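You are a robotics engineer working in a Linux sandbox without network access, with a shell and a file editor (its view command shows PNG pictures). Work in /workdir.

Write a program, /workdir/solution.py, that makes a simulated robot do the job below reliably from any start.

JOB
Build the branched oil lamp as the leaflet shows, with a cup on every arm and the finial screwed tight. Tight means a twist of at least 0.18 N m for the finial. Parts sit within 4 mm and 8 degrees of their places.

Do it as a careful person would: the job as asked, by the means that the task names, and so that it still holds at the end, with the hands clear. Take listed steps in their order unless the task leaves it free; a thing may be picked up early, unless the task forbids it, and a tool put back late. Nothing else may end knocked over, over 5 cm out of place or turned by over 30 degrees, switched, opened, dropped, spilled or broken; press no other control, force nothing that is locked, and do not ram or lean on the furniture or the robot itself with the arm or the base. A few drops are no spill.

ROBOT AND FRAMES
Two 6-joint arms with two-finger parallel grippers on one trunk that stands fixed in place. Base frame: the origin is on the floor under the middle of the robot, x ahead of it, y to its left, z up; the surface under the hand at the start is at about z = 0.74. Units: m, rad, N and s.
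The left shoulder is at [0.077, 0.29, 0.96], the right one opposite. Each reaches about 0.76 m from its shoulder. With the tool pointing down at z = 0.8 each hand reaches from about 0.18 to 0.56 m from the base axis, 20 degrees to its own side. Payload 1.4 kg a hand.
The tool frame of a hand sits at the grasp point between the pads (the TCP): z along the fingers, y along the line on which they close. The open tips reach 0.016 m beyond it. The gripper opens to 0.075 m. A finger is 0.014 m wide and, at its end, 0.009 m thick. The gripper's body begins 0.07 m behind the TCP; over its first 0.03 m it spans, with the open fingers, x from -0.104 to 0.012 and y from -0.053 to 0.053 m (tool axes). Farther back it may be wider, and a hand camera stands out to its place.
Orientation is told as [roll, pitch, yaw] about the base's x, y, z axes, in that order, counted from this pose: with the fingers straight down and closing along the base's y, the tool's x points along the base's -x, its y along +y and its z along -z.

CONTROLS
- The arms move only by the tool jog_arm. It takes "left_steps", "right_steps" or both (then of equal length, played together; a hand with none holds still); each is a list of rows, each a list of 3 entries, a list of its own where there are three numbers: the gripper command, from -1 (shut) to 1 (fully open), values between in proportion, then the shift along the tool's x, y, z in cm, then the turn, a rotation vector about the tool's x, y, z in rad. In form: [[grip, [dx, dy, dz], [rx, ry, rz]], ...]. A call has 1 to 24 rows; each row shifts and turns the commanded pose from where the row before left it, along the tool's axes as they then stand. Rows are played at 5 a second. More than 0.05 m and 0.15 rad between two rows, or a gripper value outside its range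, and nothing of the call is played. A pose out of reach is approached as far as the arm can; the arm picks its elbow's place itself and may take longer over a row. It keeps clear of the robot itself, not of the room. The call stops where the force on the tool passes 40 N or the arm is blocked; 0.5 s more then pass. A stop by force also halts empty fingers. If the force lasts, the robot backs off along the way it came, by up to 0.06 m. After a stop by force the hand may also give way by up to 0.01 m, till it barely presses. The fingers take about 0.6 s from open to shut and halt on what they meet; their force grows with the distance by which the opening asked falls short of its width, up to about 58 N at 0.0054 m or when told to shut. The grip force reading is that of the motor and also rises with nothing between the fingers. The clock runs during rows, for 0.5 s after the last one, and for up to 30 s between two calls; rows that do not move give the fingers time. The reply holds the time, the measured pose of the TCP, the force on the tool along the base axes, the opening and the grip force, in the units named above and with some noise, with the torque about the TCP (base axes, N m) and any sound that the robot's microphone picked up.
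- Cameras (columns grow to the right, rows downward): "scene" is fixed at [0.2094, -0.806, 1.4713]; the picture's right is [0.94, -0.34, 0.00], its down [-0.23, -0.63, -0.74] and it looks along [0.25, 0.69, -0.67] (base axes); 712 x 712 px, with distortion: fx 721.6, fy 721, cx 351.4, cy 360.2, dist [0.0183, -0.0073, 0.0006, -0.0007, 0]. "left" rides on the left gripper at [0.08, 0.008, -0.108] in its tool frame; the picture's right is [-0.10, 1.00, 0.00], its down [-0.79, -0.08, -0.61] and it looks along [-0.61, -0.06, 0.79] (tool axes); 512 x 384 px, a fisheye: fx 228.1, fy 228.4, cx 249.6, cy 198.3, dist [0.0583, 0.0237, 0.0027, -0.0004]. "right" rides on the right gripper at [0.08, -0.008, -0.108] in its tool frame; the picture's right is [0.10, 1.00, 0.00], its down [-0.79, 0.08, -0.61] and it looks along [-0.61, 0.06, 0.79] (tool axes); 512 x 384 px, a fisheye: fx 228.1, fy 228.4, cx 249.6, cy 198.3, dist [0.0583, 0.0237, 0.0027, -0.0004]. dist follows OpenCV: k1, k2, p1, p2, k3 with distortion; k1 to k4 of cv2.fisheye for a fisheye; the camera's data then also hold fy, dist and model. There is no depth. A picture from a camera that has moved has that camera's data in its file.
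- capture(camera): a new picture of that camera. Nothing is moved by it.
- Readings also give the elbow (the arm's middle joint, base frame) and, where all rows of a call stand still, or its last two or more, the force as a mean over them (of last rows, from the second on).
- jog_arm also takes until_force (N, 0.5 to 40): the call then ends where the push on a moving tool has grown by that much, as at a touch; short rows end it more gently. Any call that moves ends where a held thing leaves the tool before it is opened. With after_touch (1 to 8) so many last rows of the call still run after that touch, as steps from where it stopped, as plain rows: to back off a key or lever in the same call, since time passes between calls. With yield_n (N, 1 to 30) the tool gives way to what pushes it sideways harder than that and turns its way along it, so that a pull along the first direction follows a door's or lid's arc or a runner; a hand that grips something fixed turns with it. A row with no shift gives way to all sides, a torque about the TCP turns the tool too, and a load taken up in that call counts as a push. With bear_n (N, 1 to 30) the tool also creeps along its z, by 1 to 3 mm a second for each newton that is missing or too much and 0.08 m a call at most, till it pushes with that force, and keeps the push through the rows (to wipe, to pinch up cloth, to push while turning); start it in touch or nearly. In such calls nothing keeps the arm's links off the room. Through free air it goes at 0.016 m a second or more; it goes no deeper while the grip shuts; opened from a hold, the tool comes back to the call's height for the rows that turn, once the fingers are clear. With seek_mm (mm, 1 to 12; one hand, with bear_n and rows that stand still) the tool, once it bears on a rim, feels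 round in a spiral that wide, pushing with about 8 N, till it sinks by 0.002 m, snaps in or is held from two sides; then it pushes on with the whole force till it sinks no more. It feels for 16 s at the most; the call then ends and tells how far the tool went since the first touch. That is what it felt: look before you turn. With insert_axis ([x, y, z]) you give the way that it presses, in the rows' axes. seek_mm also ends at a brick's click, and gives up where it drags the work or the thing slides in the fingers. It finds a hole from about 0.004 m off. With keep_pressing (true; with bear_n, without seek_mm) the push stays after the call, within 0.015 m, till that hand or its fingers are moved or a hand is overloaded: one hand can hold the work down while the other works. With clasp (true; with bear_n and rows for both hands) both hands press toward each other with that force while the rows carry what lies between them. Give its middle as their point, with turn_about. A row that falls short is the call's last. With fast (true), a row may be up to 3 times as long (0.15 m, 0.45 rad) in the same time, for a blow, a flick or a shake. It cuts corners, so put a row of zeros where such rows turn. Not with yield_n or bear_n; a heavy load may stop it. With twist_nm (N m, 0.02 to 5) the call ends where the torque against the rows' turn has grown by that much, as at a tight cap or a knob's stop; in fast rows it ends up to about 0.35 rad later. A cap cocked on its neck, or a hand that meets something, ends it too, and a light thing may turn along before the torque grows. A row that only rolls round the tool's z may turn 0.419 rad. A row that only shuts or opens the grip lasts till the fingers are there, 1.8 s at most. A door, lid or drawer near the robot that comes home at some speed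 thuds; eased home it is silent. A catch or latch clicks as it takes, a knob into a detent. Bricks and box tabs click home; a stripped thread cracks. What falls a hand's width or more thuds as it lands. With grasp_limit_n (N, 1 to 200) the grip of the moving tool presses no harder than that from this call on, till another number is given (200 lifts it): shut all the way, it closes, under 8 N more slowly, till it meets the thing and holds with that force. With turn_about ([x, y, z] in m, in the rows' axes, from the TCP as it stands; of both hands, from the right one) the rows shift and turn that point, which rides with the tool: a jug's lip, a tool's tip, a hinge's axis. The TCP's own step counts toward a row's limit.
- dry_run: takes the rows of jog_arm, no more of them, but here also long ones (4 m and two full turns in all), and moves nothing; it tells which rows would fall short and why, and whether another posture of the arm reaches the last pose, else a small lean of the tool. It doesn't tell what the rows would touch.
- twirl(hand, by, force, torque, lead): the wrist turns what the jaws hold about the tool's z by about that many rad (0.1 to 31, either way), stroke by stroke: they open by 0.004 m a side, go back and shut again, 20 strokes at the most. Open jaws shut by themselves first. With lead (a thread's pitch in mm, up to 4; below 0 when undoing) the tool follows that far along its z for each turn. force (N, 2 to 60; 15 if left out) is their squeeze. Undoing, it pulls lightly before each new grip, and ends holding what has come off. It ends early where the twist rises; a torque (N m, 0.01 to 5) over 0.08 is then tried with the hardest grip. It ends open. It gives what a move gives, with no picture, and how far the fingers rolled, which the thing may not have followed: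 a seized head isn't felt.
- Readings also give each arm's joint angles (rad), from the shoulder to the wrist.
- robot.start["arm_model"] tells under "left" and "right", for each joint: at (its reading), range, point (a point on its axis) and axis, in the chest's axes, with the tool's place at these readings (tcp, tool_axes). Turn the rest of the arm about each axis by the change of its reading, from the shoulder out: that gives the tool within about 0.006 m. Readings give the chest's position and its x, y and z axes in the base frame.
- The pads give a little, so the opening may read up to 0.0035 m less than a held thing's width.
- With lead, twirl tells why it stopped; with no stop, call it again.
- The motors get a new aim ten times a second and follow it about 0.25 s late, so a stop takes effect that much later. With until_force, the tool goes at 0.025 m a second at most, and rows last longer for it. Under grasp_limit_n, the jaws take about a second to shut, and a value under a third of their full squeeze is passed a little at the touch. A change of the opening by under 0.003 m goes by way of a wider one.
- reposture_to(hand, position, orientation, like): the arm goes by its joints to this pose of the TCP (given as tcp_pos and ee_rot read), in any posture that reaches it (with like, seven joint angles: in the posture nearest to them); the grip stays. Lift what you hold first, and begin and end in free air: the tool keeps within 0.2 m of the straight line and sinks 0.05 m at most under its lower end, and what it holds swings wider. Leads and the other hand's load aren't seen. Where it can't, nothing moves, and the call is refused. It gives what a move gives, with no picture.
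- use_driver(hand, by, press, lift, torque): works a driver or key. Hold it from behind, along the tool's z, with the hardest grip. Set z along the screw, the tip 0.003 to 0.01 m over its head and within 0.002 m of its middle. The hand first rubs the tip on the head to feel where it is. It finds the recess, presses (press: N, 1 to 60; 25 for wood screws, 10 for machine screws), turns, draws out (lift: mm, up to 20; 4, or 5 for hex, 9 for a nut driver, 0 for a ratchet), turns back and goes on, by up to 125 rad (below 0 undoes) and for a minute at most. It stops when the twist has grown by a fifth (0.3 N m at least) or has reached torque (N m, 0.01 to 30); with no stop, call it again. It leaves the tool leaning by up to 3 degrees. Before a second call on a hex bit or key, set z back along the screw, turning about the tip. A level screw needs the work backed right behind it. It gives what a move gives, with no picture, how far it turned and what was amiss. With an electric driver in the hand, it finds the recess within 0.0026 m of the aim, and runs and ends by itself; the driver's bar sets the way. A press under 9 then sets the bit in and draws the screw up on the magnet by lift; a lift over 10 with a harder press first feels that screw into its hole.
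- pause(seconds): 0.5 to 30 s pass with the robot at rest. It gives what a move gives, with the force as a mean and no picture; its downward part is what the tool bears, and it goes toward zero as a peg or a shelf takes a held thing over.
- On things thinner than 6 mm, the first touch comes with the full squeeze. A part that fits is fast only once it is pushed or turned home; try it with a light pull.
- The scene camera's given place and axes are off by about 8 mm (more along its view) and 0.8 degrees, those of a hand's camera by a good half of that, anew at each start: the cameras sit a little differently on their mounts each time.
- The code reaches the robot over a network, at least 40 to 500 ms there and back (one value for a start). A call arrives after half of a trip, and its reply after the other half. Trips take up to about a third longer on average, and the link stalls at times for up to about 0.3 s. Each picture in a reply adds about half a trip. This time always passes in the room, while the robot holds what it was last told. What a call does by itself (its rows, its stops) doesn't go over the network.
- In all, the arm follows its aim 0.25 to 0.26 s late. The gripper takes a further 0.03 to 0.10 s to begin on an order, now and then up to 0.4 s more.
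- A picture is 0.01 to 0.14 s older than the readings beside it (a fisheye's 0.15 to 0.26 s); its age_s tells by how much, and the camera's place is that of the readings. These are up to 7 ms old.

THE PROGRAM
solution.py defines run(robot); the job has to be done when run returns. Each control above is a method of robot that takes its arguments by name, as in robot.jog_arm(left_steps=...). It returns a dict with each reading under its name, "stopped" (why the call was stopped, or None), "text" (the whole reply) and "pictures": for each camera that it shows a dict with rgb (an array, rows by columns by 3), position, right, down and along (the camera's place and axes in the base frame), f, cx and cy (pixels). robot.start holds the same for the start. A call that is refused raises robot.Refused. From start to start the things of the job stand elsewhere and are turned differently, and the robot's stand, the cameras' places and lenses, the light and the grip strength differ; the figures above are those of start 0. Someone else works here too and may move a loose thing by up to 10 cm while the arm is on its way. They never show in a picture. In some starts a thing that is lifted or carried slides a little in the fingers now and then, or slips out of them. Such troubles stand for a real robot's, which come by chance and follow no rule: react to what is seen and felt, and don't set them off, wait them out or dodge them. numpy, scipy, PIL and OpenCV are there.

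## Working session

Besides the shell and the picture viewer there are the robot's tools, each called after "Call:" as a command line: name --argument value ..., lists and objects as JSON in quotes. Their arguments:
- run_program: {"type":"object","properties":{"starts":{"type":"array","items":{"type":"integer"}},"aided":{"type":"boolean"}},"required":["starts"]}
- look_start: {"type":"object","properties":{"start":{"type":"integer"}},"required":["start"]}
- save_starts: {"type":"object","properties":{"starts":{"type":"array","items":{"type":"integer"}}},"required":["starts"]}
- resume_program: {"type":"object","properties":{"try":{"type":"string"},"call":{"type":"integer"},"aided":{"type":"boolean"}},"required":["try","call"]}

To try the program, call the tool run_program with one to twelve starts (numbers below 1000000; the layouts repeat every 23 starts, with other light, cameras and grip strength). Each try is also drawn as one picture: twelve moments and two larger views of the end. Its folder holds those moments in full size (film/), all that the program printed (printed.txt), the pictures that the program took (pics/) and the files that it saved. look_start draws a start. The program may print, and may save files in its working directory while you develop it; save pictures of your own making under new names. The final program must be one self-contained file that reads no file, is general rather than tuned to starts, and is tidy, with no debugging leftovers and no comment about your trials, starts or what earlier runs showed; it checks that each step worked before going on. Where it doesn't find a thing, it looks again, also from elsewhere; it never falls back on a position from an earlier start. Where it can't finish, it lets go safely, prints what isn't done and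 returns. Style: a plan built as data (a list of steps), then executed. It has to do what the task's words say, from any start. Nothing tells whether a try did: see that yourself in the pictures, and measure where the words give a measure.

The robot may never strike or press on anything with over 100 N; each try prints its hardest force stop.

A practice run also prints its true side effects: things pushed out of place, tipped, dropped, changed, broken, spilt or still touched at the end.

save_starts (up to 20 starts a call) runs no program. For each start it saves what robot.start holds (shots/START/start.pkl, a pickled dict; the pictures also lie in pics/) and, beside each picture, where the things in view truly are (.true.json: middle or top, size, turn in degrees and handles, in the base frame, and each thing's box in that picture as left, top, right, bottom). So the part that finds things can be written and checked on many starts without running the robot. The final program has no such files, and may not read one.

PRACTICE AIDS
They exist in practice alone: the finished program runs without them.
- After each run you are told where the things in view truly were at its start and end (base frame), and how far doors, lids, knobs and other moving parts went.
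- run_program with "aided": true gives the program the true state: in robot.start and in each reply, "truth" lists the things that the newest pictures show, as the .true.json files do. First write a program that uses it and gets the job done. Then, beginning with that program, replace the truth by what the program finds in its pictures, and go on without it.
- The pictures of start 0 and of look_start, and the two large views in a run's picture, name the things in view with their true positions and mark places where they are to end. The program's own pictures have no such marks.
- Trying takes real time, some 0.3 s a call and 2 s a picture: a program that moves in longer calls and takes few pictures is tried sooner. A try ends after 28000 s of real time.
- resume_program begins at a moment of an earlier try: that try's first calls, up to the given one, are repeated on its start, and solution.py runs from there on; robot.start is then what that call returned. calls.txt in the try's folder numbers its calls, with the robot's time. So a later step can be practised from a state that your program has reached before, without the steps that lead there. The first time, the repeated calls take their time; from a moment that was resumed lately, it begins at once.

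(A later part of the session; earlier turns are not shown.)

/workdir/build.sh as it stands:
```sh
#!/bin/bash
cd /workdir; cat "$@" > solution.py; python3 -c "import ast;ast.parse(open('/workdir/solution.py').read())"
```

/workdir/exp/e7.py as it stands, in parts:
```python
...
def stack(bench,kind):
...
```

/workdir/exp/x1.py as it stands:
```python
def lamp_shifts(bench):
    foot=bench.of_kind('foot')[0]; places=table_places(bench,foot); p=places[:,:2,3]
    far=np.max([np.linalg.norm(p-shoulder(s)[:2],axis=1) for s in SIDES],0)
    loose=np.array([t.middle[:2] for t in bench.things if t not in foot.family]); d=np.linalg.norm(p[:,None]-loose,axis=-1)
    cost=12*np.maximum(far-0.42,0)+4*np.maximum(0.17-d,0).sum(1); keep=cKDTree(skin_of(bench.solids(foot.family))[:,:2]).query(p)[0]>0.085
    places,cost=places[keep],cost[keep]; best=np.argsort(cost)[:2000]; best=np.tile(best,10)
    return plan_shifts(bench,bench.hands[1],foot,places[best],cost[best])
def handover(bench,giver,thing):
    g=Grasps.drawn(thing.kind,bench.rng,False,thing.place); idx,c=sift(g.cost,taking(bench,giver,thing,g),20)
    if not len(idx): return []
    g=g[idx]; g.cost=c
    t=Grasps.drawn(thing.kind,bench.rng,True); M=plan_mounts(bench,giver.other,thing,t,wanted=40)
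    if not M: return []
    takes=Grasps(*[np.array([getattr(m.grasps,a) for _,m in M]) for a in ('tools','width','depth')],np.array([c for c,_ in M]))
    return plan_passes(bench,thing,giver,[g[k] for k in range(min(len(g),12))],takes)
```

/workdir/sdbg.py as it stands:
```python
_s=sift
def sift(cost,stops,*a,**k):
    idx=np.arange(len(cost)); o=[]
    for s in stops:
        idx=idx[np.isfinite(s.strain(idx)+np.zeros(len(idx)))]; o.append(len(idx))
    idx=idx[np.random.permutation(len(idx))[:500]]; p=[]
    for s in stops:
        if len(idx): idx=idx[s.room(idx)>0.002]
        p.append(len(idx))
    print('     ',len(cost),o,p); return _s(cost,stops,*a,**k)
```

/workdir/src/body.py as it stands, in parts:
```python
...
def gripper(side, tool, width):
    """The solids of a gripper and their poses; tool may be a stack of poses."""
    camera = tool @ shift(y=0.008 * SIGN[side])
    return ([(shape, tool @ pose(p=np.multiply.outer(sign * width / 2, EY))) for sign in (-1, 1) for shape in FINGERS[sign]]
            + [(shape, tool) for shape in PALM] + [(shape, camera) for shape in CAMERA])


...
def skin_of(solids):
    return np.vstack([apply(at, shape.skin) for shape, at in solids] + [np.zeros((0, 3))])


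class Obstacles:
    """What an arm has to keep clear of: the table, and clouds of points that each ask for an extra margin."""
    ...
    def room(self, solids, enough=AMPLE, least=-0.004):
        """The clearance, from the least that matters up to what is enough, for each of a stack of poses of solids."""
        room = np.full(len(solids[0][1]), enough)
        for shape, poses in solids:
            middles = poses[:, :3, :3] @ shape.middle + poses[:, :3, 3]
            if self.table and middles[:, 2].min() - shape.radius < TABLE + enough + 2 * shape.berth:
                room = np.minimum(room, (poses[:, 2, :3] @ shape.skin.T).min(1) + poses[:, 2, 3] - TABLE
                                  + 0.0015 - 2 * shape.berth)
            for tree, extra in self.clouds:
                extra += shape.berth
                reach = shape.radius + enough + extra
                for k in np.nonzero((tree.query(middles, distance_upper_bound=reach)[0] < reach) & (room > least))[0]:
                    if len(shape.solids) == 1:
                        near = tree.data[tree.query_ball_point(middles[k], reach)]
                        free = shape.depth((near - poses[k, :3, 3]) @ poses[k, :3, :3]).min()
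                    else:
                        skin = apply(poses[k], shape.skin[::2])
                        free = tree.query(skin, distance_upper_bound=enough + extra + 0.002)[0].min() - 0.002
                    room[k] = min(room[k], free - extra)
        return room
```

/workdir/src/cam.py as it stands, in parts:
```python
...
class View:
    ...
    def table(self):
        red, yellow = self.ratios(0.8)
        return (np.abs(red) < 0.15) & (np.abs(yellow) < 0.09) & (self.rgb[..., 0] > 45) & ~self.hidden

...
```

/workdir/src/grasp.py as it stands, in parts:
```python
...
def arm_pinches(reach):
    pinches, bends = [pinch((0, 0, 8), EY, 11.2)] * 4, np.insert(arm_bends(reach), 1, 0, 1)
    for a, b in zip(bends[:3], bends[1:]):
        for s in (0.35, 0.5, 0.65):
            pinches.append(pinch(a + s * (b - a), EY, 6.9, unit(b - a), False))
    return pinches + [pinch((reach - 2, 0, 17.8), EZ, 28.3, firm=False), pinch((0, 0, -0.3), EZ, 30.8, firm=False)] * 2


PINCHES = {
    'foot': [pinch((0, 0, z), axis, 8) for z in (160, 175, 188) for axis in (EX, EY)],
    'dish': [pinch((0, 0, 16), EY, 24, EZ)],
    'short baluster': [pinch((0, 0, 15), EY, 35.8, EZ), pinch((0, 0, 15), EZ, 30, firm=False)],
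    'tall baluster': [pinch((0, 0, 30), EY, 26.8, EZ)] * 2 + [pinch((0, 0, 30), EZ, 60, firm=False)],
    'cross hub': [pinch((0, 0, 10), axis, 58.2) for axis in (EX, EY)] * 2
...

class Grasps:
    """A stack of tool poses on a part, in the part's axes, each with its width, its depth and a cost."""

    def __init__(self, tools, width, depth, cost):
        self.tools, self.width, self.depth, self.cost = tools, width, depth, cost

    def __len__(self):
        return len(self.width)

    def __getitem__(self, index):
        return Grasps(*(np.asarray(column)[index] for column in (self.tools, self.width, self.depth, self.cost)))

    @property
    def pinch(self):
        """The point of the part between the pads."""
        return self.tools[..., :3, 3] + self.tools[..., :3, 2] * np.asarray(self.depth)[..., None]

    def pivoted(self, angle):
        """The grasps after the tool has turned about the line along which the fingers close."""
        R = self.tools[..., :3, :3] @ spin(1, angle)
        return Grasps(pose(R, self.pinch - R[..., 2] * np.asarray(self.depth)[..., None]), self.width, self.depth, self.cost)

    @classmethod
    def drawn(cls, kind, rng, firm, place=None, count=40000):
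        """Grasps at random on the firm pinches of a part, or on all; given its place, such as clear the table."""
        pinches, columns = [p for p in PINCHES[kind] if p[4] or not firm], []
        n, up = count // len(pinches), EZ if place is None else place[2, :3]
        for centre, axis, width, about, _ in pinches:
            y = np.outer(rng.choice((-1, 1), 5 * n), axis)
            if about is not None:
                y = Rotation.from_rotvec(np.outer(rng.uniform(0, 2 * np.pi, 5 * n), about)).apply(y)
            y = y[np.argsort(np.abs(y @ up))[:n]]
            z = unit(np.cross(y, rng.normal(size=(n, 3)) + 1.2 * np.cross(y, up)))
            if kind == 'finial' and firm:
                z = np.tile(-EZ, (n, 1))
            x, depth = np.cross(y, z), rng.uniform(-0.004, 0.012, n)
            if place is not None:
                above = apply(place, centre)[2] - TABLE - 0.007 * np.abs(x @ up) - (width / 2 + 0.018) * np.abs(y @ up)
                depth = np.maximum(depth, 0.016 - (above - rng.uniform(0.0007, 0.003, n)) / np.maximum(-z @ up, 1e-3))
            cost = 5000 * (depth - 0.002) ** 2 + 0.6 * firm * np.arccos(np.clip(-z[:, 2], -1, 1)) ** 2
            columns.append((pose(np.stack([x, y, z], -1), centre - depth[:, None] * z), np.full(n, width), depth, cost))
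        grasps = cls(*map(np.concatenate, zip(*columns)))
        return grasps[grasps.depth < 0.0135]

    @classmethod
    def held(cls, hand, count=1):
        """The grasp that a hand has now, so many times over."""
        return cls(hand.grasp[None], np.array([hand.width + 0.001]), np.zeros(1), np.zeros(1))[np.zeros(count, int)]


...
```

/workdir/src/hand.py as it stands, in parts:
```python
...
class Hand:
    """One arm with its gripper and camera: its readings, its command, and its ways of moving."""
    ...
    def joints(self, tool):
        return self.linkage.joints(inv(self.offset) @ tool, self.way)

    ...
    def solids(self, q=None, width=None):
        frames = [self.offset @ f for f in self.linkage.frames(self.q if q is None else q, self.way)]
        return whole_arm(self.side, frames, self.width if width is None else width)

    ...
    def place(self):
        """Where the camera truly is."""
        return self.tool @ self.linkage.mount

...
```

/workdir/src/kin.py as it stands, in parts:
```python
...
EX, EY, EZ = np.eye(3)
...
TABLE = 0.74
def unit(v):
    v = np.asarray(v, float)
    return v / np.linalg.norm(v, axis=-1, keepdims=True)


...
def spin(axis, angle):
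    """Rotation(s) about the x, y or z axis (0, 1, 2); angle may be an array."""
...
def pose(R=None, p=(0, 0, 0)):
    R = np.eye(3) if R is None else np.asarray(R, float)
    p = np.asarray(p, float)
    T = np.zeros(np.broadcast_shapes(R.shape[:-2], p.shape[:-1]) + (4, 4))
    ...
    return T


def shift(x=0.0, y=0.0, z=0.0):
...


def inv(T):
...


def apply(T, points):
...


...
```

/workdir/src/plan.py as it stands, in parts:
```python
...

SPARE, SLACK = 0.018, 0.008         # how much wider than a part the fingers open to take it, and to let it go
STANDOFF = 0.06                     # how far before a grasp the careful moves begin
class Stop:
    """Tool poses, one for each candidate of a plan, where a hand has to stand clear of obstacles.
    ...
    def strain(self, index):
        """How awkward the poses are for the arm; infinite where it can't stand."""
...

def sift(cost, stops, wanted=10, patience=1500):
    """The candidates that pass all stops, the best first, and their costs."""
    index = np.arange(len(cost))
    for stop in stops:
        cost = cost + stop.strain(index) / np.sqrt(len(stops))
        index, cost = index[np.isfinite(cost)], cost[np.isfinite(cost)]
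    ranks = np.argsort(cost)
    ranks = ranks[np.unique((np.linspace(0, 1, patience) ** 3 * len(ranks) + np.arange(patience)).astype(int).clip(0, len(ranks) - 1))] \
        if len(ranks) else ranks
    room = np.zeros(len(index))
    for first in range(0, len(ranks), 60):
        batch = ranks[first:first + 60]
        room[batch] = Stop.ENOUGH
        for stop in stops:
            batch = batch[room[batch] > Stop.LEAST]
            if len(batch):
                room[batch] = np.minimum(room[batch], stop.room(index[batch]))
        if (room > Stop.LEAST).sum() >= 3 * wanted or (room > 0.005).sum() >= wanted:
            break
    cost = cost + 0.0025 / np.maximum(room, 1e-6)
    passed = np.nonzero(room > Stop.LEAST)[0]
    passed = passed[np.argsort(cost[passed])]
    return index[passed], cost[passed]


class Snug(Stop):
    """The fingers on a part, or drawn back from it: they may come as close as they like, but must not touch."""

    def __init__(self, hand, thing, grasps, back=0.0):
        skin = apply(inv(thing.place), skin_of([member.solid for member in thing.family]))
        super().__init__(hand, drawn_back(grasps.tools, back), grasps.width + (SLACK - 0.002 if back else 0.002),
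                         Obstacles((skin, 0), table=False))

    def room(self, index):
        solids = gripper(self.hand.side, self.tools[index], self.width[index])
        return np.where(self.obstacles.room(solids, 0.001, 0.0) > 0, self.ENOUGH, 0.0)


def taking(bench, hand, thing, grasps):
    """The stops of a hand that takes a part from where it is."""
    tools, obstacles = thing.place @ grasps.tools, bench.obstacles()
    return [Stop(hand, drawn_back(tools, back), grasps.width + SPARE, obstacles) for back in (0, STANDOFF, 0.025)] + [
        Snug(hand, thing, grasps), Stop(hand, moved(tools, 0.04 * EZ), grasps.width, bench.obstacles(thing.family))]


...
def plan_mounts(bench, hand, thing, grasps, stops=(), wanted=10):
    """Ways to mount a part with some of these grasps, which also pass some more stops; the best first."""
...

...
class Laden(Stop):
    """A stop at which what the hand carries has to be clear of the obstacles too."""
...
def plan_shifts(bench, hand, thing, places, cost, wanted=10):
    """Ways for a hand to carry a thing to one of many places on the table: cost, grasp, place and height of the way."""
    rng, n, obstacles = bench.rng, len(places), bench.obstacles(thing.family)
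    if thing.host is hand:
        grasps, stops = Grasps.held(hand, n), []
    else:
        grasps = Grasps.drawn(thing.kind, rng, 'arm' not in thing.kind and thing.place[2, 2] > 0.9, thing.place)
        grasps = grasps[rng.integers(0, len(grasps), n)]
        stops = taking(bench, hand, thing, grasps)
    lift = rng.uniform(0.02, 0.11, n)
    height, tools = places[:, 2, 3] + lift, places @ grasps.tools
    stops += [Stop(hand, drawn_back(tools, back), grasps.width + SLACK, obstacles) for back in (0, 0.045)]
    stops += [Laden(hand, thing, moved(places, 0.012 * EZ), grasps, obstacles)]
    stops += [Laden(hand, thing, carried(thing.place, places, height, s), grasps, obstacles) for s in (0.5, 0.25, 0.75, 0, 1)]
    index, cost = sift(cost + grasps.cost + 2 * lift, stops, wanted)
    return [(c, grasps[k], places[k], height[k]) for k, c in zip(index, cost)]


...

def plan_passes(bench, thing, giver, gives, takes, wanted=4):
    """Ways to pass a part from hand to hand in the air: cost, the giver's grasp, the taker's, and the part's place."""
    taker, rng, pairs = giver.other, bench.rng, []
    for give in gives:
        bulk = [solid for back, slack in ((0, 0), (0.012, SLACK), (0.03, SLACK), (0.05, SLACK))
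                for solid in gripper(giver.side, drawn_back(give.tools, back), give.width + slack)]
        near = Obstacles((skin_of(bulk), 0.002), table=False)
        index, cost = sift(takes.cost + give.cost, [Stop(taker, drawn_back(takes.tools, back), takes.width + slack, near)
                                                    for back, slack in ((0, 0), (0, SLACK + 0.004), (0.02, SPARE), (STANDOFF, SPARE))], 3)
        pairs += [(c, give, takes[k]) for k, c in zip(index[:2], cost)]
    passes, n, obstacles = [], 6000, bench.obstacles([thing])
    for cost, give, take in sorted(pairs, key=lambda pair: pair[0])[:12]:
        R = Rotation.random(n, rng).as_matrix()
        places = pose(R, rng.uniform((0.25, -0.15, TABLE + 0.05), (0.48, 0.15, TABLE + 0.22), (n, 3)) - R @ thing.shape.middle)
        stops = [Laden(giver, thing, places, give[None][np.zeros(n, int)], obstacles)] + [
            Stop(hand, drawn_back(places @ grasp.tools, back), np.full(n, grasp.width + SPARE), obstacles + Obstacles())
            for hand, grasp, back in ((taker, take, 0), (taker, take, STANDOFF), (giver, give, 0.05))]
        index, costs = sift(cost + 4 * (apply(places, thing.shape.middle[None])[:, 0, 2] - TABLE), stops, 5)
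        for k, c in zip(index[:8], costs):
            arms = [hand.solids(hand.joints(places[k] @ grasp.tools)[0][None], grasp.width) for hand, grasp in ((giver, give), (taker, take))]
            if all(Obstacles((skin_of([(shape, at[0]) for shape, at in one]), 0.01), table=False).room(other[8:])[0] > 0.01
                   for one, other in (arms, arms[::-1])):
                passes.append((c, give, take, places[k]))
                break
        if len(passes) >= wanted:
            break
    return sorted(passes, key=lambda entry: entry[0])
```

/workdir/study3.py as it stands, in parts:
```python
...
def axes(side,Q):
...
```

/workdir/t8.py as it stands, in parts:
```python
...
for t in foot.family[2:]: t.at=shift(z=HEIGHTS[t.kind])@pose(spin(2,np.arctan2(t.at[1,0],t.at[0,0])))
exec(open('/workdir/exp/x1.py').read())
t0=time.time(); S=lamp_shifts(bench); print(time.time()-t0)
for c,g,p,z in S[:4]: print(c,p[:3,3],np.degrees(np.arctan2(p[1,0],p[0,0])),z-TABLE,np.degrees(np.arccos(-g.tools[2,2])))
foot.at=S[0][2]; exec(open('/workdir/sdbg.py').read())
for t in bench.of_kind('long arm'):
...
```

```bash
cd /workdir; python3 - <<'E'
def sub(f,a,b):
    s=open(f).read(); assert s.count(a)==1,(f,a,s.count(a)); open(f,'w').write(s.replace(a,b))
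sub('src/body.py',"for shape, poses in solids:","for shape, poses in sorted(solids, key=lambda solid: -solid[0].berth):")
s=open('src/grasp.py').read(); a=s.index('class Grasps:')
s=s[:a]+'''class Grasps:
    """A stack of tool poses on a part, in the part's axes.

    Each has the part's width there, how wide the fingers come, how far beyond the TCP they pinch, and a cost."""

    def __init__(self, tools, width, opening, depth, cost):
        self.tools, self.width, self.opening, self.depth, self.cost = tools, width, opening, depth, cost

    def __len__(self):
        return len(self.width)

    def __getitem__(self, index):
        return Grasps(*(np.asarray(column)[index] for column in vars(self).values()))

    def repeated(self, count):
        return self[None][np.zeros(count, int)]

    @property
    def pinch(self):
        """The point of the part between the pads."""
        return self.tools[..., :3, 3] + self.tools[..., :3, 2] * np.asarray(self.depth)[..., None]

    def pivoted(self, angle):
        """The grasps after the tool has turned about the line along which the fingers close."""
        R = self.tools[..., :3, :3] @ spin(1, angle)
        tools = pose(R, self.pinch - R[..., 2] * np.asarray(self.depth)[..., None])
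        return Grasps(tools, self.width, self.opening, self.depth, self.cost)

    @classmethod
    def drawn(cls, kind, rng, firm, place=None, count=40000):
        """Grasps at random on the firm pinches of a part, or on all; given its place, such as clear the table."""
        pinches, columns = [p for p in PINCHES[kind] if p[4] or not firm], []
        n, up = count // len(pinches), EZ if place is None else place[2, :3]
        for centre, axis, width, about, _ in pinches:
            y = np.outer(rng.choice((-1, 1), 5 * n), axis)
            if about is not None:
                y = Rotation.from_rotvec(np.outer(rng.uniform(0, 2 * np.pi, 5 * n), about)).apply(y)
            y = y[np.argsort(np.abs(y @ up))[:n]]
            z = unit(np.cross(y, rng.normal(size=(n, 3)) + 1.2 * np.cross(y, up)))
            if kind == 'finial' and firm:
                z = np.tile(-EZ, (n, 1))
            x, depth, spare = np.cross(y, z), rng.uniform(-0.004, 0.012, n), rng.choice((0.006, 0.01, 0.016), n)
            if place is not None:
                above = apply(place, centre)[2] - TABLE - 0.007 * np.abs(x @ up) - ((width + spare) / 2 + 0.009) * np.abs(y @ up)
                depth = np.maximum(depth, 0.016 - (above - rng.uniform(0.0007, 0.003, n)) / np.maximum(-z @ up, 1e-3))
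            cost = 5000 * (depth - 0.002) ** 2 + 0.003 / spare + 0.6 * firm * np.arccos(np.clip(-z[:, 2], -1, 1)) ** 2
            tools = pose(np.stack([x, y, z], -1), centre - depth[:, None] * z)
            columns.append((tools, np.full(n, width), np.minimum(width + spare, Hand.OPEN), depth, cost))
        grasps = cls(*map(np.concatenate, zip(*columns)))
        return grasps[grasps.depth < 0.0135]

    def as_held(self, hand):
        """This grasp, as it has turned out in the hand."""
        return Grasps(hand.grasp, self.width, self.opening, apply(inv(hand.grasp), self.pinch)[2], 0.0)


def drawn_back(tool, distance):
    return tool @ shift(z=-distance)
'''
s=s.replace("    return pinches + [pinch((reach - 2, 0, 17.8), EZ, 28.3, firm=False), pinch((0, 0, -0.3), EZ, 30.8, firm=False)] * 2",
"    return pinches + [pinch((reach - 2, 0, 17.8), EZ, 28.3, firm=False), pinch((0, 0, -0.3), EZ, 30.8, firm=False),\n                      pinch((0, 0, -9), EX, 7, firm=False), pinch((reach, 0, 23.5), EX, 18.8, firm=False)] * 2")
open('src/grasp.py','w').write(s)

s=open('src/plan.py').read()
s=s.replace("SPARE, SLACK = 0.018, 0.008         # how much wider than a part the fingers open to take it, and to let it go","SLACK = 0.007                       # how much wider than a part the fingers open to let it go")
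s=s.replace("Stop(hand, drawn_back(tools, back), grasps.width + SPARE, obstacles) for back in (0, STANDOFF, 0.025)","Stop(hand, drawn_back(tools, back), grasps.opening, obstacles) for back in (0, STANDOFF, 0.025)")
a=s.index('def sift('); b=s.index('class Snug')
s=s[:a]+'''def sift(cost, stops, wanted=10, patience=4000):
    """The candidates that pass all stops, the best first, and their costs."""
    index = np.nonzero(np.isfinite(cost))[0]
    cost = cost[index]
    for stop in stops:
        cost = cost + stop.strain(index) / np.sqrt(len(stops))
        index, cost = index[np.isfinite(cost)], cost[np.isfinite(cost)]
    room, tried = np.zeros(len(index)), np.arange(min(patience, len(index)))
    ranks = np.argsort(cost)[tried + ((tried / patience) ** 2 * (len(index) - len(tried))).astype(int)]
    for batch in np.split(ranks, [50, 150, 300, 600, 1000, 1500, 2200, 3000]):
        room[batch] = Stop.ENOUGH
        for stop in stops:
            batch = batch[room[batch] > Stop.LEAST]
            if len(batch):
                room[batch] = np.minimum(room[batch], stop.room(index[batch]))
        if (room > Stop.LEAST).sum() >= 3 * wanted or (room > 0.005).sum() >= wanted:
            break
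    cost = cost + 0.0025 / np.maximum(room, 1e-6)
    passed = np.nonzero(room > Stop.LEAST)[0]
    passed = passed[np.argsort(cost[passed])]
    return index[passed], cost[passed]


'''+s[b:]
s=s[:s.index('def plan_passes')]+'''def plan_passes(bench, giver, thing, gives, stops, takes):
    """Ways to pass a part from hand to hand in the air: cost, the giver's grasp, the taker's, and the part's place."""
    passes = []
    for take in takes:
        bulk = [solid for back in (0, 0.015, 0.03, STANDOFF) for width in (take.width, take.opening)
                for solid in gripper(giver.other.side, drawn_back(take.tools, back), width)]
        near = Obstacles((skin_of(bulk), 0.001), table=False)
        apart = [Stop(giver, drawn_back(gives.tools, back), gives.width + SLACK, near) for back in (0, 0.015, 0.04)]
        for k, cost in list(zip(*sift(gives.cost, apart[:1] + stops + apart[1:], 4)))[:2]:
            passes += [(cost + extra, gives[k], take, place) for extra, place in meeting(bench, giver, thing, gives[k], take)]
        if passes:
            break
    return sorted(passes, key=lambda entry: entry[0])


def meeting(bench, giver, thing, give, take, n=12000):
    """The best place, with its cost, at which both hands can hold a part at once; if there is one."""
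    rng, taker, obstacles = bench.rng, giver.other, bench.obstacles([thing])
    R, middles = Rotation.random(n, rng).as_matrix(), rng.uniform((0.25, -0.15, 0.05), (0.48, 0.15, 0.22), (n, 3))
    places = pose(R, middles + TABLE * EZ - R @ thing.shape.middle)
    stops = [Stop(hand, drawn_back(places @ grasp.tools, back), np.full(n, grasp.opening), obstacles)
             for hand, grasp, back in ((taker, take, 0), (giver, give, 0.05), (taker, take, STANDOFF))]
    stops.append(Laden(giver, thing, places, give.repeated(n), obstacles))
    for k, cost in zip(*sift(4 * middles[:, 2], stops, 5)):
        q = {hand: hand.joints(places[k] @ grasp.tools)[0] for hand, grasp in ((giver, give), (taker, take))}
        if all(Obstacles((skin_of(hand.solids(q[hand])), 0), table=False).room(hand.other.solids(q[hand.other][None])[8:])[0] > 0.02
               for hand in q):
            return [(cost, places[k])]
    return []
'''
s=s.replace("grasps, stops = Grasps.held(hand, n), []","grasps, stops = hand.holding.repeated(n), []")
open('src/plan.py','w').write(s)
s=open('exp/x1.py').read()
s=s[:s.index('def handover')]+'''def handover(bench,giver,thing):
    g=Grasps.drawn(thing.kind,bench.rng,False,thing.place); stops=taking(bench,giver,thing,g)
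    if not len(sift(g.cost,stops,1)[0]): return []
    M=plan_mounts(bench,giver.other,thing,Grasps.drawn(thing.kind,bench.rng,True),wanted=5)
    return plan_passes(bench,giver,thing,g,stops,[m.grasps for _,m in M[:3]])
'''
open('exp/x1.py','w').write(s)
E
sed -i "s|; exec(open('/workdir/sdbg.py').read())||" t8.py;  OMP_NUM_THREADS=1 python3 t8.py | tail -n +6 | cut -c1-220
```

```text
[ 0.66 -0.01  0.75] left 0 0 0.0 0.1
[ 0.66 -0.01  0.75] right 0 0 0.0 0.1
[0.35 0.22 0.75] left 0 0 0.0 3.8
[0.35 0.22 0.75] right 0 0 0.0 0.2
[0.43 0.28 0.77] left 0 0 0.0 26.2
[0.43 0.28 0.77] right 0 0 0.0 5.5
[0.63 0.13 0.75] left 0 2 0.0 3.1
    2.093956738366491 give [85.   0.  23.5] [1. 0. 0.] [ 0.   -0.9   0.43] take [-0.02  0.   -1.  ] 0.011614470823051908 at [ 0.43 -0.12  0.77] [ 0.2  -0.93 -0.31] [ 0.24  0.73 -0.64]
[0.63 0.13 0.75] right 0 0 0.0 0.1
```

```bash
cd /workdir; cat mk.sh; wc -l src/*.py exp/*.py; ls; ls runs
```

```text
#!/bin/bash
cd /workdir; f=""; for m in ${MODS:-head kin cam table shape fit body hand parts find eyes grasp bench plan skills}; do f="$f src/$m.py"; done; ./build.sh $f "$@"
    85 src/bench.py
    74 src/body.py
   166 src/cam.py
    91 src/eyes.py
   307 src/find.py
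   120 src/fit.py
    95 src/grasp.py
   196 src/hand.py
    11 src/head.py
   146 src/kin.py
    56 src/parts.py
   241 src/plan.py
   166 src/shape.py
    71 src/skills.py
   227 src/table.py
    51 exp/base0.py
    27 exp/base1.py
    72 exp/dbg.py
    37 exp/e1.py
    37 exp/e2.py
    58 exp/e3.py
    34 exp/e4.py
     7 exp/e5.py
    16 exp/e6.py
    38 exp/e7.py
    12 exp/x1.py
  2441 total
build.sh
ck.py
crops.py
dev.py
dim.py
ds
exp
lg.py
mk.sh
mkds.py
mock.py
mont.py
ov.py
pics
replay.py
runs
s10.py
s11.py
s12.py
s13.py
s14.py
s15.py
s7.py
s8.py
s9.py
sdbg.py
shots
solution.py
src
start0
study1.py
study2.py
study3.py
study4.py
study5.py
study6.py
t1.py
t2.py
t3.py
t4.py
t5.py
t6.py
t7.py
t8.py
tdet.py
v
003_start0
004_start0
005_start0
005_start16
005_start5
006_start0
007_start1
008_start23
008_start24
008_start25
008_start26
008_start27
008_start28
008_start29
008_start30
008_start31
008_start32
008_start33
008_start34
009_start35
009_start36
009_start37
009_start38
009_start39
009_start40
009_start41
009_start42
009_start43
009_start44
009_start45
009_start50
010_start26
011_start26
012_start26
tmp
```

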